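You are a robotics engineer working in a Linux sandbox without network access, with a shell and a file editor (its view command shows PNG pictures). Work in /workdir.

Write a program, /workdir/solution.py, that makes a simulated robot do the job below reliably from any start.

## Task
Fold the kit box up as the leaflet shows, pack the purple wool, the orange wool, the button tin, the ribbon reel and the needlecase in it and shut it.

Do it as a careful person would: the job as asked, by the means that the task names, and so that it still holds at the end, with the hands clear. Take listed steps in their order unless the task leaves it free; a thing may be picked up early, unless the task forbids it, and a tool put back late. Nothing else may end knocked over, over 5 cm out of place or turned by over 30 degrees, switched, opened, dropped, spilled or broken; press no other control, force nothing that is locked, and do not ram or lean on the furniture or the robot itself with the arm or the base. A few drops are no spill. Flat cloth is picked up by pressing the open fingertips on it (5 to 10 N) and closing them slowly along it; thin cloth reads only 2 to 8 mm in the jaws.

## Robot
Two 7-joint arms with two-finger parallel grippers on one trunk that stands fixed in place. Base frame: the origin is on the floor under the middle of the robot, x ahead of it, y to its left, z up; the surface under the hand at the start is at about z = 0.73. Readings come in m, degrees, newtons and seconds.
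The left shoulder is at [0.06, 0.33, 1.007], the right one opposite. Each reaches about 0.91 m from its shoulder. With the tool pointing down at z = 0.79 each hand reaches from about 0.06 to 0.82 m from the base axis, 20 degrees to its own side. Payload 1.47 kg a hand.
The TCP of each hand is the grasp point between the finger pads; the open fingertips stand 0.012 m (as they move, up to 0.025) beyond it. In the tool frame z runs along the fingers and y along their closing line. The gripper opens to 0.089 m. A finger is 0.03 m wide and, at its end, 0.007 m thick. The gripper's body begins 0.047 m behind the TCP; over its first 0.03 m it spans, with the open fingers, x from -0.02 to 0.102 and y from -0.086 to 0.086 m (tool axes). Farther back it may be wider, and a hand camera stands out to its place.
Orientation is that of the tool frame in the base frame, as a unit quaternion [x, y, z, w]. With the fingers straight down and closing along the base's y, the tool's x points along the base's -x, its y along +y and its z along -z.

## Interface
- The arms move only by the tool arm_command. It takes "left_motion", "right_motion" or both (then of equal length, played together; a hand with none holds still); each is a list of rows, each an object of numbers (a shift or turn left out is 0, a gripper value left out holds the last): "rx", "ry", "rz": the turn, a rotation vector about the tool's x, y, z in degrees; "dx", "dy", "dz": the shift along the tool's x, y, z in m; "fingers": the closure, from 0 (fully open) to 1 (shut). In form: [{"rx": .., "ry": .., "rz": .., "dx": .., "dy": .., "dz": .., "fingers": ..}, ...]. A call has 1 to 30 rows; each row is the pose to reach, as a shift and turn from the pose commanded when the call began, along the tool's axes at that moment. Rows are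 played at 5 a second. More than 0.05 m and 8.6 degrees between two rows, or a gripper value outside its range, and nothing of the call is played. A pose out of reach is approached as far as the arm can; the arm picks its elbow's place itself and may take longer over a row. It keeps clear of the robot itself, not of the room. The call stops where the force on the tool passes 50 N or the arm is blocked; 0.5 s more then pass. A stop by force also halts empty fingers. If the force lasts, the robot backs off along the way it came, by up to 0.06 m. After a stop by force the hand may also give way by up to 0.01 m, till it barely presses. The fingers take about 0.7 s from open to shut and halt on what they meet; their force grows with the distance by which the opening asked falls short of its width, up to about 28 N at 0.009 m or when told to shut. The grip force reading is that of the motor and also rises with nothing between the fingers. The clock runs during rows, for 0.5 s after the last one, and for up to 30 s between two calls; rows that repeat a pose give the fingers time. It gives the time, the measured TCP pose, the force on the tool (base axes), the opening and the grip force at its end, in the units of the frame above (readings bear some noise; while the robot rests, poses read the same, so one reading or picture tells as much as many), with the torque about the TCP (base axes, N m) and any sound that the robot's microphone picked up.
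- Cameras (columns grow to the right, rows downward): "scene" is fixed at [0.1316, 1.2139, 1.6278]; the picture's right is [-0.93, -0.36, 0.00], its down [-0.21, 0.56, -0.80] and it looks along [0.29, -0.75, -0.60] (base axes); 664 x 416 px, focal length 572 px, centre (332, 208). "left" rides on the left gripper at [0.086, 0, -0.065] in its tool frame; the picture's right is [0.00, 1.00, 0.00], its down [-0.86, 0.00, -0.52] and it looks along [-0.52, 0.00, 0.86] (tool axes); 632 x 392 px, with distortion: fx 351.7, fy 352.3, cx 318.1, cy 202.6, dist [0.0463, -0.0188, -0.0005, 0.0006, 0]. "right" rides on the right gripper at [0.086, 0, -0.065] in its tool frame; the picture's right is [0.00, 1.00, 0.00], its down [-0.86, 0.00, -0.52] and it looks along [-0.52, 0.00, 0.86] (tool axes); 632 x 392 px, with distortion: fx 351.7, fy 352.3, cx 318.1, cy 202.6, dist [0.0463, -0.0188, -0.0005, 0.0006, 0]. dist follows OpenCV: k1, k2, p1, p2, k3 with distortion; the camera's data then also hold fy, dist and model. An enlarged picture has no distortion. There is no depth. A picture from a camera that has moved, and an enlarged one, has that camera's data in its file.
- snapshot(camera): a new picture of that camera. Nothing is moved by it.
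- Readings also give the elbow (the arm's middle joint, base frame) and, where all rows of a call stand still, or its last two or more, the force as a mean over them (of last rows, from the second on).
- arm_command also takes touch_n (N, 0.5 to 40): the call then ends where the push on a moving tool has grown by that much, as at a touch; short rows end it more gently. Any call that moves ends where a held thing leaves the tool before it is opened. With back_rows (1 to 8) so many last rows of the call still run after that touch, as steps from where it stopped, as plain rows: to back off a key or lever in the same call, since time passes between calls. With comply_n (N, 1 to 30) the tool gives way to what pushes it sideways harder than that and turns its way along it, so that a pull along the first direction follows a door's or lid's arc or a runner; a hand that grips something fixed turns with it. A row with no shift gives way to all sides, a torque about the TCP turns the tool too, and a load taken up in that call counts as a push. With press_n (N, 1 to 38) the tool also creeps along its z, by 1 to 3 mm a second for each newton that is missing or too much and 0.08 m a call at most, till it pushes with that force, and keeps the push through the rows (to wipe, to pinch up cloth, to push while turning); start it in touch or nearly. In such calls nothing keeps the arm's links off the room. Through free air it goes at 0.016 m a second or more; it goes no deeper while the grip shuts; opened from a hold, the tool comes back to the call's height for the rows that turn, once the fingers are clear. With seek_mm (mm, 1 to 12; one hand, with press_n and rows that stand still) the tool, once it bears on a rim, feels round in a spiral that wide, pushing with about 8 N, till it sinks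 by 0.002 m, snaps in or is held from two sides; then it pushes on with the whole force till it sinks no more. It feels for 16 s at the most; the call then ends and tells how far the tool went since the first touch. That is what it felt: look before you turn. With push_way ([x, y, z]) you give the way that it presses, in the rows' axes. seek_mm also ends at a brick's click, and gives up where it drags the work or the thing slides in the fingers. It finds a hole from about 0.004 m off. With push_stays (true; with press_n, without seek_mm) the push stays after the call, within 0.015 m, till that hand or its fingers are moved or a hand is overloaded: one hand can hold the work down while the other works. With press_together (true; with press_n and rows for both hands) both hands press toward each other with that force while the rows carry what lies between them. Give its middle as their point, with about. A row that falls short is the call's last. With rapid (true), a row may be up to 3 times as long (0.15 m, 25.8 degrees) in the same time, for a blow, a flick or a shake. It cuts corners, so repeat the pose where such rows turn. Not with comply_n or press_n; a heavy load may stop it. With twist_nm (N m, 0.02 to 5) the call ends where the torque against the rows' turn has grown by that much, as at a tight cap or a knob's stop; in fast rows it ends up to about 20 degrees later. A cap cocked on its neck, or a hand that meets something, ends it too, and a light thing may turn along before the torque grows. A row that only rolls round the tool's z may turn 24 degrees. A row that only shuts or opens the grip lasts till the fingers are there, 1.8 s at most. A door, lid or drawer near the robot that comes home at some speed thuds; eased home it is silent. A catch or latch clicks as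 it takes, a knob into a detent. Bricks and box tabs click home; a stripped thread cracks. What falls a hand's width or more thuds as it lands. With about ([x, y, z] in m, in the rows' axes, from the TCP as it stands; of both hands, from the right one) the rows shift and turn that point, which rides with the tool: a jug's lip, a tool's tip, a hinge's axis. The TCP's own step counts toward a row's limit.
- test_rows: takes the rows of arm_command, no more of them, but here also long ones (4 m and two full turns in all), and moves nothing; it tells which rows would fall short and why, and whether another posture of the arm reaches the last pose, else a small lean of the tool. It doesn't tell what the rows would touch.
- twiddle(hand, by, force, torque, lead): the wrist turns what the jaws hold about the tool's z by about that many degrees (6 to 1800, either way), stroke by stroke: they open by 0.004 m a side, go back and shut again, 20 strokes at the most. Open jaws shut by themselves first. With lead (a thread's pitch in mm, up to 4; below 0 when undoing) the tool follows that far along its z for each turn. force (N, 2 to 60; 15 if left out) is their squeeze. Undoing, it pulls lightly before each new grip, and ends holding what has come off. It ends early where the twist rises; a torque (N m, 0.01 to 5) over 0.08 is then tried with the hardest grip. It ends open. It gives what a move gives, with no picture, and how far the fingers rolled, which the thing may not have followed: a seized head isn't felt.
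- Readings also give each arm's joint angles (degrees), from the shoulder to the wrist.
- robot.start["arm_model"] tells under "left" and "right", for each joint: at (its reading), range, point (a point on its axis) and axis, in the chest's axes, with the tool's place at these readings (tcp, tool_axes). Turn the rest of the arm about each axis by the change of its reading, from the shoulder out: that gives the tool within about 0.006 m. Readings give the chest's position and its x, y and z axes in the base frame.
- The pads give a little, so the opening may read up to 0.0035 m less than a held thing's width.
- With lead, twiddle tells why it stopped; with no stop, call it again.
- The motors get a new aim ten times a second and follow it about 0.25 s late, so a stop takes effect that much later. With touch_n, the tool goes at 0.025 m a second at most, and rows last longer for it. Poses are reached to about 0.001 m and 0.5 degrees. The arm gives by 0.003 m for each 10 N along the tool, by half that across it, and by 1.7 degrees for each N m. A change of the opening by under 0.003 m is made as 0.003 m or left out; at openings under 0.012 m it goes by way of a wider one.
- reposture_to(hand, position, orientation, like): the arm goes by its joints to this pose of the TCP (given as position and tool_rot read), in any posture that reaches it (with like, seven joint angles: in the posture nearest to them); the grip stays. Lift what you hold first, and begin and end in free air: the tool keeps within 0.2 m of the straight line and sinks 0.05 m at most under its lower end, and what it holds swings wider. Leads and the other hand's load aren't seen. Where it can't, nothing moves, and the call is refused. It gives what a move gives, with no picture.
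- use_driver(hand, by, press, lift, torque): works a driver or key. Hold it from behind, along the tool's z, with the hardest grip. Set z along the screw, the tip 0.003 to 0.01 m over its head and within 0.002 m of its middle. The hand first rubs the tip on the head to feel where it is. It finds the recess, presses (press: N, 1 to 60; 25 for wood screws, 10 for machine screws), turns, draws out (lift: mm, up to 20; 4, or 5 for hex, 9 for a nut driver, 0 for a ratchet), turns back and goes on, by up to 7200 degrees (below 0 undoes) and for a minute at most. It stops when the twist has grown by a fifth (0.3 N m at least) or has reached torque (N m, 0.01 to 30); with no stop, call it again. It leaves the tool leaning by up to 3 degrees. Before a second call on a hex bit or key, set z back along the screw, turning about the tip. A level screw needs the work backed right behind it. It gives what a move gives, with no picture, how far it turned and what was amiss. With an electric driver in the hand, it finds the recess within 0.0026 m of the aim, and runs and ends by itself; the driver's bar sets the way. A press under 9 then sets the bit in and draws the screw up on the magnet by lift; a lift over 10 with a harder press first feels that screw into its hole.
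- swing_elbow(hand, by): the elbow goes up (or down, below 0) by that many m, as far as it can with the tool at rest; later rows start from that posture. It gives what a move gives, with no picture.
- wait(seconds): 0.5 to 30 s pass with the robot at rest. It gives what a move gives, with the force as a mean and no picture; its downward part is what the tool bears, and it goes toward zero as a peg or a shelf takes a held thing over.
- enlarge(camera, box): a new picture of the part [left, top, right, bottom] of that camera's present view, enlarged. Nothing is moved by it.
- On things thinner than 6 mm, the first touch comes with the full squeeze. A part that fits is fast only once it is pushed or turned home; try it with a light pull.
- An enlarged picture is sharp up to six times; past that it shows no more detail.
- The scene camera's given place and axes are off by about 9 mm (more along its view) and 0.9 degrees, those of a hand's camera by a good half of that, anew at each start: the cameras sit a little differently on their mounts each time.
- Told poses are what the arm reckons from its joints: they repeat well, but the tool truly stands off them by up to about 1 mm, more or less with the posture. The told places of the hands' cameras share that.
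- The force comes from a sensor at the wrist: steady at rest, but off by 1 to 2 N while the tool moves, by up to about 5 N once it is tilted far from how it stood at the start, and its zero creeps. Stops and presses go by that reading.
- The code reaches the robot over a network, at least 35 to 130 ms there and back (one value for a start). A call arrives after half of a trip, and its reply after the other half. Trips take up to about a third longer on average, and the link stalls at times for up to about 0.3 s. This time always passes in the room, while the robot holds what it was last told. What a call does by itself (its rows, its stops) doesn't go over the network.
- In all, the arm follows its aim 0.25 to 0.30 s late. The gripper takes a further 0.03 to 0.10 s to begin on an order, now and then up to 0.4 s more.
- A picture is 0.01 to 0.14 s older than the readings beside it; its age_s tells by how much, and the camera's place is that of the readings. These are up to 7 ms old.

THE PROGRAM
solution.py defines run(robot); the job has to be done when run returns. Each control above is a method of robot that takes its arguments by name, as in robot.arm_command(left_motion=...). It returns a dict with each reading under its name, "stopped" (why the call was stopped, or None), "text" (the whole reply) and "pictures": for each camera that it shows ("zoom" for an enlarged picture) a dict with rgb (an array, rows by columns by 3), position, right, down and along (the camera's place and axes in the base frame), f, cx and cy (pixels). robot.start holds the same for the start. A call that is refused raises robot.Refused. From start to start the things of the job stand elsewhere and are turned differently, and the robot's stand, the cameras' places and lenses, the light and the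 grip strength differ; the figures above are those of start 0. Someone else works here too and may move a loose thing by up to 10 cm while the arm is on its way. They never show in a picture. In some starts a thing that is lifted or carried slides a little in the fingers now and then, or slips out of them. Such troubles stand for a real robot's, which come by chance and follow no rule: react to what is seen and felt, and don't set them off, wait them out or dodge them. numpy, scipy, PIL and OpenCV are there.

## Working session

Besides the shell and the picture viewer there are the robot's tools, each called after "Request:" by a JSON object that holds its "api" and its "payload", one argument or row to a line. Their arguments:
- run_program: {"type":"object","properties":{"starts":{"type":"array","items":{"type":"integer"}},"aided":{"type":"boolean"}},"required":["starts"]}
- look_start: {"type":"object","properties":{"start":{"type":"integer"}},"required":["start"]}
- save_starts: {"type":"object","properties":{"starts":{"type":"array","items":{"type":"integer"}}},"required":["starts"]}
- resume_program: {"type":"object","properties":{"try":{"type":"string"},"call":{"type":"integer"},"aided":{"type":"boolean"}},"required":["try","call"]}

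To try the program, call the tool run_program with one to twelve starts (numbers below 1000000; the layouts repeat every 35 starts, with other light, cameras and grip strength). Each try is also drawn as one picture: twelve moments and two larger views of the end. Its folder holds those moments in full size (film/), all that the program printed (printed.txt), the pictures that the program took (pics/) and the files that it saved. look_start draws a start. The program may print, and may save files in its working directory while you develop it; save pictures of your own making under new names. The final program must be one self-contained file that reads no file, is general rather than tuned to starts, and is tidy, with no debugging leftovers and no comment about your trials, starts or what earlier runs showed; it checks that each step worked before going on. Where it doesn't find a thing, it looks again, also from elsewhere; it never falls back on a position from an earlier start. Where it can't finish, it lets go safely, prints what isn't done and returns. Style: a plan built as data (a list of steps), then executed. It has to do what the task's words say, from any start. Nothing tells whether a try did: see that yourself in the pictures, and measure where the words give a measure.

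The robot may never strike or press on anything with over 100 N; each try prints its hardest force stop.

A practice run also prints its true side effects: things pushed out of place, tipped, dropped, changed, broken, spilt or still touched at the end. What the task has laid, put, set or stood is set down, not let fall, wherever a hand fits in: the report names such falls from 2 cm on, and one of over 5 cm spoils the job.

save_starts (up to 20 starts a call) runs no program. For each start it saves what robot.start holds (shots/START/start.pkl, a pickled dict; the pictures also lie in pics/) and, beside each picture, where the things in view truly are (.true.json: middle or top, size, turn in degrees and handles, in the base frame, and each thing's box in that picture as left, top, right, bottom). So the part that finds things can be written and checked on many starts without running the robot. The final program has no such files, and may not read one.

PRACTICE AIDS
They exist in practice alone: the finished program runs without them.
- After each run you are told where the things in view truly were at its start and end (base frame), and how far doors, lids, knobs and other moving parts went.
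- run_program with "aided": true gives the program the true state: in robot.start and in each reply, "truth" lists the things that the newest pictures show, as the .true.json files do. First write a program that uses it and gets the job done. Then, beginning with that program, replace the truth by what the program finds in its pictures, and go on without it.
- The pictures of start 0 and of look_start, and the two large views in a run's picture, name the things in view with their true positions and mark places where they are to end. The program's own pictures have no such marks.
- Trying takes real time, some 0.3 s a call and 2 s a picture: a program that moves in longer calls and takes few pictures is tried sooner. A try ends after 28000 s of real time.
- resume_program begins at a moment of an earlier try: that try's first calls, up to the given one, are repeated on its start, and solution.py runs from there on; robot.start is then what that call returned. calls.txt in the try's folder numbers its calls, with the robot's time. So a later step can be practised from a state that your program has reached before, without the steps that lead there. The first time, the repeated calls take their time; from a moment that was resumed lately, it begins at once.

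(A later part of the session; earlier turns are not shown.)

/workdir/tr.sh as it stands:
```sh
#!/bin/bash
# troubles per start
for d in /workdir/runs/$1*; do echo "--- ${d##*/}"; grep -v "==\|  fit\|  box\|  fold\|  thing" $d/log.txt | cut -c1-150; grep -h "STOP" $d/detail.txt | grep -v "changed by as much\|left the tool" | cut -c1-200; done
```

Request:
{"api": "run_program", "payload": {
  "starts": [24,26,29,31,32,33,34,10],
  "aided": true
}}

```text
start 24: the program ran to its end; ended at 323 s after 175 calls; force stops 0; side effects: kit box is still touched; picture: runs/079_start24/film.png
truly, at the start (base frame, m): kit box middle [0.486, 0.215, 0.731], turned -10.0 degrees; purple wool middle [0.708, -0.07, 0.739], turned 131.0 degrees; kit box inside top [0.486, 0.217, 0.733], turned -10.0 degrees; orange wool middle [0.745, 0.066, 0.739], turned 68.0 degrees; button tin middle [0.602, 0.029, 0.739], turned 19.0 degrees; ribbon reel middle [0.553, -0.136, 0.738], turned 150.0 degrees; needlecase middle [0.463, -0.098, 0.738], turned -178.0 degrees; kit box back wall middle [0.503, 0.315, 0.731], turned to -0.0 degrees (shut 90.0, open 0.0); kit box left side middle [0.366, 0.236, 0.731], turned to 0.0 degrees (shut 90.0, open 0.0); kit box left back ear middle [0.384, 0.336, 0.731], turned to 0.0 degrees (shut 90.0, open 0.0); kit box front wall middle [0.468, 0.115, 0.731], turned to -0.0 degrees (shut 90.0, open 0.0); kit box right side middle [0.605, 0.194, 0.731], turned to 0.0 degrees (shut 90.0, open 0.0); kit box right back ear middle [0.622, 0.293, 0.731], turned to 0.0 degrees (shut 90.0, open 0.0); kit box lid middle [0.52, 0.409, 0.731], turned to 0.0 degrees (shut 90.0, open 0.0); kit box wall top middle [0.463, 0.088, 0.731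], turned to -0.0 degrees (shut 90.0, open 0.0); kit box left front ear middle [0.349, 0.135, 0.731], turned to -0.0 degrees (shut 90.0, open 0.0)
truly, at the end (base frame, m): kit box middle [0.48, 0.17, 0.731], turned -5.0 degrees; purple wool middle [0.708, -0.07, 0.739], turned 131.0 degrees; kit box inside top [0.48, 0.171, 0.733], turned -5.0 degrees; orange wool middle [0.745, 0.066, 0.739], turned 68.0 degrees; button tin middle [0.641, -0.128, 0.739], turned 5.0 degrees; ribbon reel middle [0.553, -0.136, 0.738], turned 150.0 degrees; needlecase middle [0.463, -0.098, 0.738], turned -178.0 degrees; kit box back wall middle [0.489, 0.271, 0.732], turned to 0.3 degrees (shut 90.0, open 0.0); kit box wall top middle [0.473, 0.097, 0.781], turned to 90.2 degrees (shut 90.0, open 0.0); kit box inner wall middle [0.473, 0.1, 0.756], turned to 89.0 degrees (shut 90.0, open 0.0); kit box front wall middle [0.473, 0.093, 0.756], turned to 89.4 degrees (shut 90.0, open 0.0); kit box right side middle [0.575, 0.161, 0.756], turned to 90.6 degrees (shut 90.0, open 0.0); kit box left side middle [0.384, 0.179, 0.756], turned to 90.6 degrees (shut 90.0, open 0.0); kit box right front ear middle [0.54, 0.091, 0.756], turned to 89.6 degrees (shut 90.0, open 0.0); kit box left front ear middle [0.406, 0.103, 0.756], turned to 89.6 degrees (shut 90.0, open 0.0); kit box right back ear middle [0.602, 0.253, 0.756], turned to -41.2 degrees (shut 90.0, open 0.0)
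truly, parts that move: kit box back wall turns from 90 (shut) to 0 (open) degrees: -0 at the start, -0 to 0.6 on the way, 0.3 at the end; kit box left side turns from 90 (shut) to 0 (open) degrees: 0 at the start, 0 to 160.6 on the way, 90.6 at the end; kit box left back ear turns from 90 (shut) to 0 (open) degrees: 0 at the start, -77.3 to 0.1 on the way, -39.6 at the end; kit box front wall turns from 90 (shut) to 0 (open) degrees: -0 at the start, -0 to 90.7 on the way, 89.4 at the end; kit box right side turns from 90 (shut) to 0 (open) degrees: 0 at the start, 0 to 161 on the way, 90.6 at the end; kit box right back ear turns from 90 (shut) to 0 (open) degrees: 0 at the start, -78.6 to 0 on the way, -41.2 at the end; kit box lid turns from 90 (shut) to 0 (open) degrees: 0 at the start, -0.2 to 0 on the way, -0.2 at the end; kit box wall top turns from 90 (shut) to 0 (open) degrees: -0 at the start, -0.1 to 98.8 on the way, 90.2 at the end

start 26: the program ran to its end; ended at 612 s after 346 calls; force stops 1, the hardest at 50 N; side effects: none; picture: runs/079_start26/film.png
truly, at the start (base frame, m): kit box middle [0.583, 0.168, 0.731], turned 15.0 degrees; purple wool middle [0.57, -0.182, 0.739], turned -170.0 degrees; kit box inside top [0.583, 0.17, 0.733], turned 15.0 degrees; orange wool middle [0.484, -0.071, 0.739], turned -67.0 degrees; button tin middle [0.798, -0.015, 0.739], turned 92.0 degrees; ribbon reel middle [0.706, -0.042, 0.738], turned 151.0 degrees; needlecase middle [0.801, -0.105, 0.738], turned -151.0 degrees; kit box left back ear middle [0.44, 0.233, 0.731], turned to 0.0 degrees (shut 90.0, open 0.0); kit box back wall middle [0.556, 0.266, 0.731], turned to -0.0 degrees (shut 90.0, open 0.0); kit box left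 side middle [0.466, 0.136, 0.731], turned to 0.0 degrees (shut 90.0, open 0.0); kit box left lid wing middle [0.423, 0.332, 0.731], turned to 0.0 degrees (shut 90.0, open 0.0); kit box lid middle [0.531, 0.359, 0.731], turned to 0.0 degrees (shut 90.0, open 0.0); kit box left front ear middle [0.493, 0.037, 0.731], turned to -0.0 degrees (shut 90.0, open 0.0); kit box right back ear middle [0.673, 0.297, 0.731], turned to 0.0 degrees (shut 90.0, open 0.0); kit box front wall middle [0.61, 0.071, 0.731], turned to -0.0 degrees (shut 90.0, open 0.0); kit box lid flap middle [0.507, 0.447, 0.731], turned to 0.0 degrees (shut 90.0, open 0.0)
truly, at the end (base frame, m): kit box middle [0.466, 0.177, 0.731], turned -3.0 degrees; purple wool middle [0.57, -0.182, 0.739], turned -170.0 degrees; kit box inside top [0.466, 0.179, 0.733], turned -3.0 degrees; orange wool middle [0.43, -0.109, 0.739], turned -67.0 degrees; button tin middle [0.798, -0.015, 0.739], turned 92.0 degrees; ribbon reel middle [0.706, -0.042, 0.738], turned 151.0 degrees; needlecase middle [0.801, -0.105, 0.738], turned -151.0 degrees; kit box inner wall middle [0.462, 0.089, 0.788], turned to 74.1 degrees (shut 90.0, open 0.0); kit box wall top middle [0.461, 0.069, 0.773], turned to 26.3 degrees (shut 90.0, open 0.0); kit box front wall middle [0.462, 0.085, 0.751], turned to 50.5 degrees (shut 90.0, open 0.0); kit box right front ear middle [0.529, 0.1, 0.755], turned to 88.5 degrees (shut 90.0, open 0.0); kit box left front ear middle [0.396, 0.106, 0.755], turned to 88.4 degrees (shut 90.0, open 0.0); kit box left side middle [0.371, 0.182, 0.756], turned to 91.5 degrees (shut 90.0, open 0.0); kit box right side middle [0.562, 0.172, 0.756], turned to 91.6 degrees (shut 90.0, open 0.0); kit box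 back wall middle [0.471, 0.278, 0.732], turned to 0.0 degrees (shut 90.0, open 0.0); kit box left back ear middle [0.358, 0.277, 0.756], turned to -39.6 degrees (shut 90.0, open 0.0)
truly, parts that move: kit box left back ear turns from 90 (shut) to 0 (open) degrees: 0 at the start, -77.2 to 0.1 on the way, -39.6 at the end; kit box back wall turns from 90 (shut) to 0 (open) degrees: -0 at the start, -0.2 to 1.9 on the way, 0 at the end; kit box left side turns from 90 (shut) to 0 (open) degrees: 0 at the start, 0 to 160.6 on the way, 91.5 at the end; kit box left lid wing turns from 90 (shut) to 0 (open) degrees: 0 at the start, 0 to 0 on the way, 0 at the end; kit box lid turns from 90 (shut) to 0 (open) degrees: 0 at the start, -0.3 to 0.2 on the way, -0.3 at the end; kit box left front ear turns from 90 (shut) to 0 (open) degrees: -0 at the start, -77.3 to 151.5 on the way, 88.4 at the end; kit box right back ear turns from 90 (shut) to 0 (open) degrees: 0 at the start, -78.9 to 1.1 on the way, -41.7 at the end; kit box front wall turns from 90 (shut) to 0 (open) degrees: -0 at the start, -0 to 91 on the way, 50.5 at the end

start 29: the program ran to its end; ended at 349 s after 191 calls; force stops 0; side effects: kit box is still touched; picture: runs/079_start29/film.png
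truly, at the start (base frame, m): kit box middle [0.629, 0.279, 0.731], turned 50.0 degrees; purple wool middle [0.614, 0.053, 0.739], turned 176.0 degrees; kit box inside top [0.627, 0.28, 0.733], turned 50.0 degrees; orange wool middle [0.531, -0.011, 0.739], turned -171.0 degrees; button tin middle [0.663, -0.111, 0.739], turned -169.0 degrees; ribbon reel middle [0.774, -0.018, 0.738], turned 151.0 degrees; needlecase middle [0.677, -0.029, 0.738], turned 15.0 degrees; kit box left lid wing middle [0.404, 0.324, 0.731], turned to 0.0 degrees (shut 90.0, open 0.0); kit box left back ear middle [0.474, 0.252, 0.731], turned to 0.0 degrees (shut 90.0, open 0.0); kit box lid middle [0.478, 0.407, 0.731], turned to 0.0 degrees (shut 90.0, open 0.0); kit box back wall middle [0.552, 0.345, 0.731], turned to -0.0 degrees (shut 90.0, open 0.0); kit box left side middle [0.55, 0.187, 0.731], turned to 0.0 degrees (shut 90.0, open 0.0); kit box lid flap middle [0.408, 0.466, 0.731], turned to 0.0 degrees (shut 90.0, open 0.0); kit box right lid wing middle [0.548, 0.493, 0.731], turned to 0.0 degrees (shut 90.0, open 0.0); kit box left front ear middle [0.629, 0.121, 0.731], turned to -0.0 degrees (shut 90.0, open 0.0); kit box right back ear middle [0.63, 0.437, 0.731], turned to 0.0 degrees (shut 90.0, open 0.0)
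truly, at the end (base frame, m): kit box middle [0.488, 0.169, 0.731], turned -2.0 degrees; purple wool middle [0.454, -0.102, 0.739], turned 172.0 degrees; kit box inside top [0.488, 0.171, 0.733], turned -2.0 degrees; button tin middle [0.663, -0.111, 0.739], turned -169.0 degrees; ribbon reel middle [0.774, -0.018, 0.738], turned 151.0 degrees; needlecase middle [0.677, -0.029, 0.738], turned 15.0 degrees; kit box back wall middle [0.491, 0.271, 0.732], turned to 0.4 degrees (shut 90.0, open 0.0); kit box wall top middle [0.486, 0.096, 0.781], turned to 89.5 degrees (shut 90.0, open 0.0); kit box inner wall middle [0.486, 0.1, 0.756], turned to 89.6 degrees (shut 90.0, open 0.0); kit box front wall middle [0.486, 0.093, 0.756], turned to 89.4 degrees (shut 90.0, open 0.0); kit box right side middle [0.584, 0.166, 0.756], turned to 90.3 degrees (shut 90.0, open 0.0); kit box right front ear middle [0.553, 0.094, 0.756], turned to 89.6 degrees (shut 90.0, open 0.0); kit box left side middle [0.392, 0.172, 0.756], turned to 90.2 degrees (shut 90.0, open 0.0); kit box left front ear middle [0.419, 0.098, 0.756], turned to 89.6 degrees (shut 90.0, open 0.0); kit box right back ear middle [0.605, 0.26, 0.756], turned to -40.4 degrees (shut 90.0, open 0.0); kit box left back ear middle [0.377, 0.267, 0.756], turned to -40.2 degrees (shut 90.0, open 0.0)
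truly, parts that move: kit box left lid wing turns from 90 (shut) to 0 (open) degrees: 0 at the start, 0 to 0 on the way, 0 at the end; kit box left back ear turns from 90 (shut) to 0 (open) degrees: 0 at the start, -77.8 to 0.1 on the way, -40.2 at the end; kit box lid turns from 90 (shut) to 0 (open) degrees: 0 at the start, -0.3 to 0 on the way, -0.3 at the end; kit box back wall turns from 90 (shut) to 0 (open) degrees: -0 at the start, -0 to 1.1 on the way, 0.4 at the end; kit box left side turns from 90 (shut) to 0 (open) degrees: 0 at the start, 0 to 160.8 on the way, 90.2 at the end; kit box lid flap turns from 90 (shut) to 0 (open) degrees: 0 at the start, 0 to 0 on the way, 0 at the end; kit box right lid wing turns from 90 (shut) to 0 (open) degrees: 0 at the start, 0 to 0 on the way, 0 at the end; kit box left front ear turns from 90 (shut) to 0 (open) degrees: -0 at the start, -77.8 to 153 on the way, 89.6 at the end

start 31: the program ran to its end; ended at 300 s after 160 calls; force stops 0; side effects: kit box is still touched; picture: runs/079_start31/film.png
truly, at the start (base frame, m): kit box middle [0.542, 0.173, 0.731], turned -9.0 degrees; purple wool middle [0.663, -0.231, 0.739], turned -154.0 degrees; kit box inside top [0.542, 0.175, 0.733], turned -9.0 degrees; orange wool middle [0.558, -0.1, 0.739], turned 34.0 degrees; button tin middle [0.712, -0.144, 0.739], turned 148.0 degrees; ribbon reel middle [0.898, -0.157, 0.738], turned 34.0 degrees; needlecase middle [0.406, -0.138, 0.738], turned -177.0 degrees; kit box left side middle [0.422, 0.192, 0.731], turned to 0.0 degrees (shut 90.0, open 0.0); kit box left front ear middle [0.406, 0.091, 0.731], turned to -0.0 degrees (shut 90.0, open 0.0); kit box front wall middle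 [0.526, 0.073, 0.731], turned to -0.0 degrees (shut 90.0, open 0.0); kit box wall top middle [0.522, 0.046, 0.731], turned to -0.0 degrees (shut 90.0, open 0.0); kit box inner wall middle [0.517, 0.019, 0.731], turned to -0.0 degrees (shut 90.0, open 0.0); kit box left back ear middle [0.438, 0.291, 0.731], turned to 0.0 degrees (shut 90.0, open 0.0); kit box back wall middle [0.557, 0.273, 0.731], turned to -0.0 degrees (shut 90.0, open 0.0); kit box right side middle [0.661, 0.154, 0.731], turned to 0.0 degrees (shut 90.0, open 0.0); kit box right front ear middle [0.645, 0.053, 0.731], turned to -0.0 degrees (shut 90.0, open 0.0)
truly, at the end (base frame, m): kit box middle [0.489, 0.169, 0.731], turned -4.0 degrees; purple wool middle [0.663, -0.231, 0.739], turned -154.0 degrees; kit box inside top [0.49, 0.171, 0.733], turned -4.0 degrees; orange wool middle [0.558, -0.1, 0.739], turned 34.0 degrees; ribbon reel middle [0.898, -0.157, 0.738], turned 34.0 degrees; needlecase middle [0.406, -0.138, 0.738], turned -177.0 degrees; kit box back wall middle [0.497, 0.27, 0.732], turned to 0.4 degrees (shut 90.0, open 0.0); kit box wall top middle [0.484, 0.096, 0.78], turned to 93.8 degrees (shut 90.0, open 0.0); kit box front wall middle [0.484, 0.093, 0.756], turned to 89.4 degrees (shut 90.0, open 0.0); kit box inner wall middle [0.484, 0.1, 0.756], turned to 85.4 degrees (shut 90.0, open 0.0); kit box right side middle [0.586, 0.162, 0.756], turned to 90.3 degrees (shut 90.0, open 0.0); kit box right front ear middle [0.551, 0.091, 0.756], turned to 89.6 degrees (shut 90.0, open 0.0); kit box left front ear middle [0.417, 0.101, 0.756], turned to 89.6 degrees (shut 90.0, open 0.0); kit box left side middle [0.393, 0.176, 0.756], turned to 90.3 degrees (shut 90.0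, open 0.0); kit box right back ear middle [0.611, 0.254, 0.756], turned to -40.9 degrees (shut 90.0, open 0.0); kit box left back ear middle [0.383, 0.272, 0.756], turned to -39.0 degrees (shut 90.0, open 0.0)
truly, parts that move: kit box left side turns from 90 (shut) to 0 (open) degrees: 0 at the start, 0 to 160.4 on the way, 90.3 at the end; kit box left front ear turns from 90 (shut) to 0 (open) degrees: -0 at the start, -76.6 to 151.5 on the way, 89.6 at the end; kit box front wall turns from 90 (shut) to 0 (open) degrees: -0 at the start, -0 to 90.6 on the way, 89.4 at the end; kit box wall top turns from 90 (shut) to 0 (open) degrees: -0 at the start, -0 to 97.1 on the way, 93.8 at the end; kit box inner wall turns from 90 (shut) to 0 (open) degrees: -0 at the start, -0 to 109.3 on the way, 85.4 at the end; kit box left back ear turns from 90 (shut) to 0 (open) degrees: 0 at the start, -76.6 to 0.1 on the way, -39 at the end; kit box back wall turns from 90 (shut) to 0 (open) degrees: -0 at the start, -0 to 0.9 on the way, 0.4 at the end; kit box right side turns from 90 (shut) to 0 (open) degrees: 0 at the start, -0.3 to 161 on the way, 90.3 at the end

start 32: the program ran to its end; ended at 542 s after 287 calls; force stops 0; side effects: none; picture: runs/079_start32/film.png
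truly, at the start (base frame, m): kit box middle [0.505, 0.195, 0.731], turned 65.0 degrees; purple wool middle [0.507, -0.111, 0.739], turned 56.0 degrees; kit box inside top [0.503, 0.196, 0.733], turned 65.0 degrees; orange wool middle [0.688, -0.152, 0.739], turned -70.0 degrees; button tin middle [0.805, -0.117, 0.739], turned 71.0 degrees; ribbon reel middle [0.737, 0.036, 0.738], turned 70.0 degrees; needlecase middle [0.49, -0.205, 0.738], turned -34.0 degrees; kit box back wall middle [0.413, 0.238, 0.731], turned to -0.0 degrees (shut 90.0, open 0.0); kit box left back ear middle [0.363, 0.127, 0.731], turned to 0.0 degrees (shut 90.0, open 0.0); kit box lid middle [0.326, 0.278, 0.731], turned to -0.0 degrees (shut 90.0, open 0.0); kit box left side middle [0.454, 0.085, 0.731], turned to 0.0 degrees (shut 90.0, open 0.0); kit box left lid wing middle [0.277, 0.178, 0.731], turned to 0.0 degrees (shut 90.0, open 0.0); kit box right back ear middle [0.464, 0.347, 0.731], turned to 0.0 degrees (shut 90.0, open 0.0); kit box right side middle [0.556, 0.305, 0.731], turned to 0.0 degrees (shut 90.0, open 0.0); kit box right lid wing middle [0.369, 0.379, 0.731], turned to 0.0 degrees (shut 90.0, open 0.0); kit box front wall middle [0.597, 0.153, 0.731], turned to -0.0 degrees (shut 90.0, open 0.0)
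truly, at the end (base frame, m): kit box middle [0.453, 0.162, 0.731], turned -2.0 degrees; purple wool middle [0.507, -0.111, 0.739], turned 56.0 degrees; kit box inside top [0.453, 0.164, 0.733], turned -2.0 degrees; orange wool middle [0.688, -0.152, 0.739], turned -70.0 degrees; button tin middle [0.805, -0.117, 0.739], turned 71.0 degrees; needlecase middle [0.49, -0.205, 0.738], turned -34.0 degrees; kit box inner wall middle [0.449, 0.029, 0.78], turned to 5.9 degrees (shut 90.0, open 0.0); kit box left side middle [0.355, 0.165, 0.756], turned to 87.2 degrees (shut 90.0, open 0.0); kit box right side middle [0.551, 0.159, 0.756], turned to 85.7 degrees (shut 90.0, open 0.0); kit box back wall middle [0.456, 0.263, 0.732], turned to 0.0 degrees (shut 90.0, open 0.0); kit box wall top middle [0.45, 0.039, 0.755], turned to 39.8 degrees (shut 90.0, open 0.0); kit box left back ear middle [0.34, 0.26, 0.755], turned to -39.6 degrees (shut 90.0, open 0.0); kit box right back ear middle [0.572, 0.253, 0.755], turned to -41.1 degrees (shut 90.0, open 0.0); kit box right front ear middle [0.52, 0.084, 0.758], turned to 83.8 degrees (shut 90.0, open 0.0); kit box left front ear middle [0.382, 0.089, 0.757], turned to 87.3 degrees (shut 90.0, open 0.0); kit box front wall middle [0.45, 0.063, 0.742], turned to 24.0 degrees (shut 90.0, open 0.0)
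truly, parts that move: kit box back wall turns from 90 (shut) to 0 (open) degrees: -0 at the start, -0 to 0.3 on the way, 0 at the end; kit box left back ear turns from 90 (shut) to 0 (open) degrees: 0 at the start, -76.7 to 0.1 on the way, -39.6 at the end; kit box lid turns from 90 (shut) to 0 (open) degrees: -0 at the start, -0.2 to -0 on the way, -0 at the end; kit box left side turns from 90 (shut) to 0 (open) degrees: 0 at the start, 0 to 160.4 on the way, 87.2 at the end; kit box left lid wing turns from 90 (shut) to 0 (open) degrees: 0 at the start, 0 to 0 on the way, 0 at the end; kit box right back ear turns from 90 (shut) to 0 (open) degrees: 0 at the start, -78.2 to 0.1 on the way, -41.1 at the end; kit box right side turns from 90 (shut) to 0 (open) degrees: 0 at the start, 0 to 161 on the way, 85.7 at the end; kit box right lid wing turns from 90 (shut) to 0 (open) degrees: 0 at the start, 0 to 0 on the way, 0 at the end

start 33: the program ran to its end; ended at 483 s after 270 calls; force stops 1, the hardest at 50 N; side effects: kit box is still touched; picture: runs/079_start33/film.png
truly, at the start (base frame, m): kit box middle [0.571, 0.225, 0.731], turned 9.0 degrees; purple wool middle [0.679, -0.169, 0.739], turned 37.0 degrees; kit box inside top [0.571, 0.226, 0.733], turned 9.0 degrees; orange wool middle [0.647, -0.02, 0.739], turned -81.0 degrees; button tin middle [0.6, -0.177, 0.739], turned -7.0 degrees; ribbon reel middle [0.886, -0.066, 0.738], turned 176.0 degrees; needlecase middle [0.448, 0.019, 0.738], turned 146.0 degrees; kit box left side middle [0.451, 0.205, 0.731], turned to 0.0 degrees (shut 90.0, open 0.0); kit box left front ear middle [0.468, 0.104, 0.731], turned to -0.0 degrees (shut 90.0, open 0.0); kit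 box left back ear middle [0.435, 0.304, 0.731], turned to 0.0 degrees (shut 90.0, open 0.0); kit box front wall middle [0.588, 0.125, 0.731], turned to -0.0 degrees (shut 90.0, open 0.0); kit box back wall middle [0.554, 0.324, 0.731], turned to -0.0 degrees (shut 90.0, open 0.0); kit box wall top middle [0.592, 0.097, 0.731], turned to -0.0 degrees (shut 90.0, open 0.0); kit box left lid wing middle [0.429, 0.404, 0.731], turned to 0.0 degrees (shut 90.0, open 0.0); kit box inner wall middle [0.597, 0.07, 0.731], turned to -0.0 degrees (shut 90.0, open 0.0); kit box lid middle [0.538, 0.419, 0.731], turned to 0.0 degrees (shut 90.0, open 0.0)
truly, at the end (base frame, m): kit box middle [0.475, 0.167, 0.731], turned -5.0 degrees; purple wool middle [0.679, -0.169, 0.739], turned 37.0 degrees; kit box inside top [0.475, 0.169, 0.733], turned -5.0 degrees; orange wool middle [0.681, -0.096, 0.739], turned -88.0 degrees; button tin middle [0.6, -0.177, 0.739], turned -7.0 degrees; ribbon reel middle [0.886, -0.066, 0.738], turned 176.0 degrees; needlecase middle [0.443, -0.094, 0.738], turned 136.0 degrees; kit box back wall middle [0.484, 0.268, 0.732], turned to 0.5 degrees (shut 90.0, open 0.0); kit box wall top middle [0.469, 0.094, 0.781], turned to 82.9 degrees (shut 90.0, open 0.0); kit box inner wall middle [0.47, 0.097, 0.757], turned to 96.2 degrees (shut 90.0, open 0.0); kit box front wall middle [0.469, 0.09, 0.756], turned to 89.5 degrees (shut 90.0, open 0.0); kit box left side middle [0.379, 0.175, 0.756], turned to 90.2 degrees (shut 90.0, open 0.0); kit box right side middle [0.571, 0.159, 0.756], turned to 90.3 degrees (shut 90.0, open 0.0); kit box right front ear middle [0.536, 0.088, 0.756], turned to 89.6 degrees (shut 90.0, open 0.0); kit box left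 front ear middle [0.402, 0.099, 0.756], turned to 89.6 degrees (shut 90.0, open 0.0); kit box left back ear middle [0.37, 0.27, 0.756], turned to -39.8 degrees (shut 90.0, open 0.0)
truly, parts that move: kit box left side turns from 90 (shut) to 0 (open) degrees: 0 at the start, 0 to 160.6 on the way, 90.2 at the end; kit box left front ear turns from 90 (shut) to 0 (open) degrees: -0 at the start, -77.3 to 155.1 on the way, 89.6 at the end; kit box left back ear turns from 90 (shut) to 0 (open) degrees: 0 at the start, -77.3 to 0.3 on the way, -39.8 at the end; kit box front wall turns from 90 (shut) to 0 (open) degrees: -0 at the start, -0.1 to 90.6 on the way, 89.5 at the end; kit box back wall turns from 90 (shut) to 0 (open) degrees: -0 at the start, -0 to 1.3 on the way, 0.5 at the end; kit box wall top turns from 90 (shut) to 0 (open) degrees: -0 at the start, -0 to 98.1 on the way, 82.9 at the end; kit box left lid wing turns from 90 (shut) to 0 (open) degrees: 0 at the start, 0 to 0 on the way, 0 at the end; kit box inner wall turns from 90 (shut) to 0 (open) degrees: -0 at the start, -0 to 109.6 on the way, 96.2 at the end

start 34: the program ran to its end; ended at 342 s after 172 calls; force stops 0; side effects: kit box is still touched; picture: runs/079_start34/film.png
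truly, at the start (base frame, m): kit box middle [0.585, 0.143, 0.731], turned 19.0 degrees; purple wool middle [0.649, -0.204, 0.739], turned 59.0 degrees; kit box inside top [0.584, 0.145, 0.733], turned 19.0 degrees; orange wool middle [0.498, -0.12, 0.739], turned -36.0 degrees; button tin middle [0.751, -0.153, 0.739], turned -39.0 degrees; ribbon reel middle [0.593, -0.116, 0.738], turned 74.0 degrees; needlecase middle [0.815, -0.002, 0.738], turned -62.0 degrees; kit box left side middle [0.47, 0.104, 0.731], turned to 0.0 degrees (shut 90.0, open 0.0); kit box left back ear middle [0.438, 0.199, 0.731], turned to 0.0 degrees (shut 90.0, open 0.0); kit box back wall middle [0.552, 0.239, 0.731], turned to -0.0 degrees (shut 90.0, open 0.0); kit box left front ear middle [0.503, 0.007, 0.731], turned to -0.0 degrees (shut 90.0, open 0.0); kit box left lid wing middle [0.415, 0.297, 0.731], turned to 0.0 degrees (shut 90.0, open 0.0); kit box lid middle [0.521, 0.33, 0.731], turned to 0.0 degrees (shut 90.0, open 0.0); kit box front wall middle [0.617, 0.047, 0.731], turned to -0.0 degrees (shut 90.0, open 0.0); kit box wall top middle [0.626, 0.021, 0.731], turned to -0.0 degrees (shut 90.0, open 0.0); kit box inner wall middle [0.635, -0.005, 0.731], turned to -0.0 degrees (shut 90.0, open 0.0)
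truly, at the end (base frame, m): kit box middle [0.482, 0.168, 0.731], turned -4.0 degrees; purple wool middle [0.649, -0.204, 0.739], turned 59.0 degrees; kit box inside top [0.482, 0.17, 0.733], turned -4.0 degrees; button tin middle [0.751, -0.153, 0.739], turned -39.0 degrees; ribbon reel middle [0.593, -0.116, 0.738], turned 74.0 degrees; needlecase middle [0.815, -0.002, 0.738], turned -62.0 degrees; kit box back wall middle [0.489, 0.269, 0.732], turned to 0.3 degrees (shut 90.0, open 0.0); kit box wall top middle [0.477, 0.095, 0.781], turned to 88.9 degrees (shut 90.0, open 0.0); kit box inner wall middle [0.477, 0.099, 0.757], turned to 90.3 degrees (shut 90.0, open 0.0); kit box front wall middle [0.477, 0.091, 0.756], turned to 89.4 degrees (shut 90.0, open 0.0); kit box right side middle [0.578, 0.162, 0.756], turned to 90.0 degrees (shut 90.0, open 0.0); kit box left side middle [0.386, 0.174, 0.756], turned to 90.0 degrees (shut 90.0, open 0.0); kit box left front ear middle [0.41, 0.099, 0.756], turned to 89.6 degrees (shut 90.0, open 0.0); kit box right front ear middle [0.544, 0.09, 0.756], turned to 89.6 degrees (shut 90.0, open 0.0); kit box right back ear middle [0.602, 0.254, 0.756], turned to -41.1 degrees (shut 90.0, open 0.0); kit box left back ear middle [0.374, 0.27, 0.756], turned to -40.1 degrees (shut 90.0, open 0.0)
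truly, parts that move: kit box left side turns from 90 (shut) to 0 (open) degrees: 0 at the start, 0 to 160.7 on the way, 90 at the end; kit box left back ear turns from 90 (shut) to 0 (open) degrees: 0 at the start, -77.5 to 0.1 on the way, -40.1 at the end; kit box back wall turns from 90 (shut) to 0 (open) degrees: -0 at the start, -0 to 1.1 on the way, 0.3 at the end; kit box left front ear turns from 90 (shut) to 0 (open) degrees: -0 at the start, -77.5 to 154.4 on the way, 89.6 at the end; kit box left lid wing turns from 90 (shut) to 0 (open) degrees: 0 at the start, 0 to 0 on the way, 0 at the end; kit box lid turns from 90 (shut) to 0 (open) degrees: 0 at the start, -0.3 to 0 on the way, -0.3 at the end; kit box front wall turns from 90 (shut) to 0 (open) degrees: -0 at the start, -0 to 90.6 on the way, 89.4 at the end; kit box wall top turns from 90 (shut) to 0 (open) degrees: -0 at the start, -0 to 98.3 on the way, 88.9 at the end

start 10: the program ran to its end; ended at 449 s after 244 calls; force stops 0; side effects: kit box is still touched; picture: runs/079_start10/film.png
truly, at the start (base frame, m): kit box middle [0.537, 0.155, 0.731], turned 118.0 degrees; purple wool middle [0.639, -0.044, 0.739], turned 102.0 degrees; kit box inside top [0.536, 0.154, 0.733], turned 118.0 degrees; orange wool middle [0.731, -0.183, 0.739], turned -156.0 degrees; button tin middle [0.517, -0.191, 0.739], turned -148.0 degrees; ribbon reel middle [0.718, -0.042, 0.738], turned -95.0 degrees; needlecase middle [0.874, -0.13, 0.738], turned 12.0 degrees; kit box right back ear middle [0.391, 0.214, 0.731], turned to 0.0 degrees (shut 90.0, open 0.0); kit box back wall middle [0.448, 0.107, 0.731], turned to -0.0 degrees (shut 90.0, open 0.0); kit box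 right side middle [0.48, 0.262, 0.731], turned to 0.0 degrees (shut 90.0, open 0.0); kit box right lid wing middle [0.308, 0.158, 0.731], turned to 0.0 degrees (shut 90.0, open 0.0); kit box lid middle [0.363, 0.062, 0.731], turned to 0.0 degrees (shut 90.0, open 0.0); kit box right front ear middle [0.57, 0.31, 0.731], turned to -0.0 degrees (shut 90.0, open 0.0); kit box front wall middle [0.626, 0.203, 0.731], turned to -0.0 degrees (shut 90.0, open 0.0); kit box left back ear middle [0.505, 0.001, 0.731], turned to 0.0 degrees (shut 90.0, open 0.0); kit box lid flap middle [0.282, 0.019, 0.731], turned to 0.0 degrees (shut 90.0, open 0.0)
truly, at the end (base frame, m): kit box middle [0.474, 0.167, 0.731], turned -3.0 degrees; purple wool middle [0.65, -0.114, 0.739], turned 97.0 degrees; kit box inside top [0.474, 0.168, 0.733], turned -3.0 degrees; orange wool middle [0.731, -0.183, 0.739], turned -156.0 degrees; ribbon reel middle [0.741, -0.088, 0.738], turned -97.0 degrees; needlecase middle [0.874, -0.13, 0.738], turned 12.0 degrees; kit box back wall middle [0.48, 0.268, 0.731], turned to 0.2 degrees (shut 90.0, open 0.0); kit box wall top middle [0.469, 0.093, 0.78], turned to 92.5 degrees (shut 90.0, open 0.0); kit box inner wall middle [0.469, 0.097, 0.756], turned to 86.7 degrees (shut 90.0, open 0.0); kit box front wall middle [0.469, 0.09, 0.756], turned to 89.4 degrees (shut 90.0, open 0.0); kit box right side middle [0.569, 0.161, 0.756], turned to 91.4 degrees (shut 90.0, open 0.0); kit box left side middle [0.378, 0.172, 0.756], turned to 91.3 degrees (shut 90.0, open 0.0); kit box right front ear middle [0.536, 0.089, 0.755], turned to 89.6 degrees (shut 90.0, open 0.0); kit box left front ear middle [0.403, 0.097, 0.755], turned to 89.6 degrees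 (shut 90.0, open 0.0); kit box right back ear middle [0.593, 0.254, 0.756], turned to -41.2 degrees (shut 90.0, open 0.0); kit box left back ear middle [0.366, 0.268, 0.756], turned to -40.5 degrees (shut 90.0, open 0.0)
truly, parts that move: kit box right back ear turns from 90 (shut) to 0 (open) degrees: 0 at the start, -78.3 to 0 on the way, -41.2 at the end; kit box back wall turns from 90 (shut) to 0 (open) degrees: -0 at the start, -0 to 0.7 on the way, 0.2 at the end; kit box right side turns from 90 (shut) to 0 (open) degrees: 0 at the start, -0.1 to 160.9 on the way, 91.4 at the end; kit box right lid wing turns from 90 (shut) to 0 (open) degrees: 0 at the start, 0 to 0 on the way, -0 at the end; kit box lid turns from 90 (shut) to 0 (open) degrees: 0 at the start, -0.2 to 0 on the way, -0.1 at the end; kit box right front ear turns from 90 (shut) to 0 (open) degrees: -0 at the start, -78.3 to 153.9 on the way, 89.6 at the end; kit box front wall turns from 90 (shut) to 0 (open) degrees: -0 at the start, -0 to 90.6 on the way, 89.4 at the end; kit box left back ear turns from 90 (shut) to 0 (open) degrees: 0 at the start, -77.8 to 0.1 on the way, -40.5 at the end
```

```bash
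cd /workdir; ./rf.sh 079; ./tr.sh 079; cat rf.sh lk.sh lf.sh; cat x.py
```

```text
start10 0 |fro=2 |inn=13 top=60 fro=30 |top=79 fro=46 |inn=3 top=39 fro=20 |fold front 36.0 true 20.2 
start24 0 |inn=16 top=36 fro=47 |inn=12 top=30 fro=81 |inn=6 top=17 fro=40 |fold front 39.0 true 39.7 
start26 1 |inn=47 top=15 fro=41 |inn=57 top=17 fro=64 |inn=28 top=5 fro=30 |fold front 30.0 true 30.5 
start29 1 |inn=34 top=11 fro=51 |inn=37 fro=77 |inn=21 top=4 fro=38 |fold front 36.0 true 37.6 
start31 1 |inn=32 top=10 fro=51 |fro=82 |inn=20 top=4 fro=40 |fold front 39.0 true 40.1 
start32 0 |inn=17 top=59 fro=32 |top=72 fro=52 |inn=6 top=36 fro=24 |top=49 fro=41 |inn=13 top=70 fro=51 |inn=6 top=37 fro=24 |inn=8 top=48 fro=42 |inn=13 top=70 fro=52 |inn=6 top=38 fro=26 |inn=8 top=50 fro=40 |inn=13 top=72 fro=51 |inn=6 top=39 fro=24 |inn=8 top=50 fro=41 |inn=13 top=72 fro=51 |inn=6 top=40 fro=24 |fold front 21.0 true 23.5 fold front 21.0 true 24.1 fold front 24.0 true 25.8 fold front 21.0 true 23.9 fold front 24.0 true 24.2 
start33 1 |inn=38 top=13 fro=46 |inn=44 top=15 fro=75 |inn=21 top=4 fro=36 |fold front 33.0 true 36.5 
start34 0 |inn=15 top=35 fro=48 |inn=11 top=28 fro=82 |inn=6 top=16 fro=40 |fold front 39.0 true 40.3 
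--- 079_start10
[67 #41] make room for folding: the fingers met something beside the ribbon reel
[390 #208] roll the front wall over and lock it: the tabs have not clicked home
[449 #243] end e++=-41 bac=0 s+=91 w+=-0 lid=-0 e+-=90 fro=89 e-+=-40 fla=0 w-=0 s-=91 top=92 e--=90 inn=87
--- 079_start24
[323 #175] end bac=0 s-=91 e-+=-40 fro=89 s+=91 e++=-41 lid=-0 top=90 e--=90 inn=89 w-=0 fla=0 w+=0 e+-=90
--- 079_start26
[171 #99] raise the right side: stopped in row 4 (right hand): the force on the tool passed its limit at 50 N (the readings are from after the stop); 
[301 #161] provoked
[365 #196] roll the front wall over and lock it: the tabs have not clicked home
[422 #231] roll the front wall over and lock it: the tabs have not clicked home
[487 #268] roll the front wall over and lock it: the tabs have not clicked home
[544 #304] roll the front wall over and lock it: the tabs have not clicked home
[604 #340] roll the front wall over and lock it: the tabs have not clicked home
[612 #346] Not done: roll the front wall over and lock it; turn in the right back ear; turn in the left back ear; raise the back wall; lay the lid bac
[612 #346] end e-+=-40 bac=0 s-=92 w-=0 lid=-0 e--=88 e++=-42 fro=50 fla=0 inn=74 top=26 w+=0 s+=92 e+-=88
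#99 171.4 press:510<pin:609 R(-4 -4 12) w0.0 STOP row 4 (right hand): the force on the tool passed its limit at 50
--- 079_start29
[280 #153] provoked
[349 #191] end w-=0 e-+=-40 lid=-0 bac=0 s-=90 fla=0 w+=0 e--=90 e++=-40 fro=89 s+=90 top=90 inn=90 e+-=90
--- 079_start31
[228 #121] provoked
[300 #160] end s-=90 e--=90 fro=89 top=94 inn=85 e-+=-39 bac=0 s+=90 e+-=90 w-=0 lid=-0 fla=0 w+=0 e++=-41
--- 079_start32
[293 #150] raise the front wall: the crease stands at 21 degrees
[353 #183] raise the front wall: the crease stands at 21 degrees
[413 #216] raise the front wall: the crease stands at 24 degrees
[473 #249] raise the front wall: the crease stands at 21 degrees
[533 #282] raise the front wall: the crease stands at 24 degrees
[542 #287] Not done: raise the front wall; roll the front wall over and lock it; turn in the right back ear; turn in the left back ear; raise the back
[542 #287] end bac=0 e-+=-40 lid=-0 s-=87 w-=0 e++=-41 s+=86 w+=0 fro=24 e--=87 e+-=84 top=40 fla=0 inn=6
--- 079_start33
[306 #165] provoked
[378 #204] roll the front wall over and lock it: the tabs have not clicked home
[427 #235] roll the front wall over and lock it: stopped in row 2 (left hand): the force on the tool passed its limit at 50 N (the readings are from a
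[483 #270] end s-=90 e--=90 e-+=-40 fro=90 bac=0 top=83 w-=0 inn=96 lid=-0 fla=0 w+=-0 e++=-42 s+=90 e+-=90
#235 427.3 lock_front:1096 L(-0 1 2) w12.0 inn=103 top=76 KIT[476 167 1 y-4 t0] STOP row 2 (left hand): the force on the tool passed its limit at 50 
--- 079_start34
[342 #172] end s-=90 e-+=-40 bac=0 e--=90 w-=0 lid=-0 fro=89 top=89 inn=90 fla=0 w+=-0 e++=-41 s+=90 e+-=90
for d in runs/$1*; do echo -n "${d##*_} $(grep -c provoked $d/log.txt) "; grep -v ">>" $d/detail.txt | grep "raise_front\|lift_edge:[0-9]*<lift" | grep -v "catch_edge\|travel" | grep -o "\(inn\|top\|fro\)=[0-9]*\|^#" | tr '\n' ' ' | sed 's/# /|/g; s/||*/|/g'; grep -h "fold front" $d/log.txt | cut -d' ' -f5- | tr '\n' ' '; echo; done
#!/bin/bash
for d in /workdir/runs/$1*; do echo "-- ${d##*/}"; grep -v ">>" $d/detail.txt | grep "lock_front" | cut -d' ' -f3- | sed 's/lock_front:[0-9]*//; s/ KIT\[[^]]*\]//; s/STOP.*left the tool.*/sl/; s/L([-0-9 ]*)//; s/ e[+-][+-]=[-0-9]*//g; s/ s[+-]=[0-9]*//g; s/press:[0-9]*</P/; s/inn=/i/; s/top=/t/; s/fro=/f/; s/The microphone//' | grep -v "travel\|look" | tr '\n' '|' | sed 's/  */ /g' ; echo; done
#!/bin/bash
for d in /workdir/runs/$1*; do echo "-- ${d##*/}"; grep -v ">>" $d/detail.txt | grep "lift_edge\|catch_edge" | grep -v "travel" | sed 's/.*changed by as much.*/\n/; s/catch_edge:[0-9]*<lift_edge:[0-9]*//; s/lift_edge:[0-9]*<//; s/press:[0-9]*<catch_edge:[0-9]*/P/; s/STOP row \([0-9]*\).*/S\1/; s/ [A-Z][A-Z][A-Z]\[[^]]*\]//g; s/ e[+-][+-]=[-0-9]*//g; s/:[0-9]* / /; s/[LR]([-0-9 ]* [23][0-9])//; s/ w[0-9][0-9.]*//; s/ T[-0-9.]*//' | cut -d' ' -f3- | sed 's/fold_//; s/raise_//; s/crease_//' | awk '{ if ($0=="") printf "\n"; else printf "%s|", $0 }' | sed 's/  */ /g' | grep -v "^$"; echo; done

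_le = lift_edge
def lift_edge(job, hand, crease, way):
    if crease.width == 102 and int(job.arms.robot.start['left_position'][0] * 1e4) % 2:
        print('provoked')
        way = [(97, 1.5, 8), (97, 3, 14), (97, 4.5, 21), (96, 7, 29), (94, 10, 37), (89, 17, 45), (82, 24, 45), (72, 32, 45), (62, 40, 45), (52, 50, 45), (42, 63, 40), (30, 73, 30)]
    _le(job, hand, crease, way)
```

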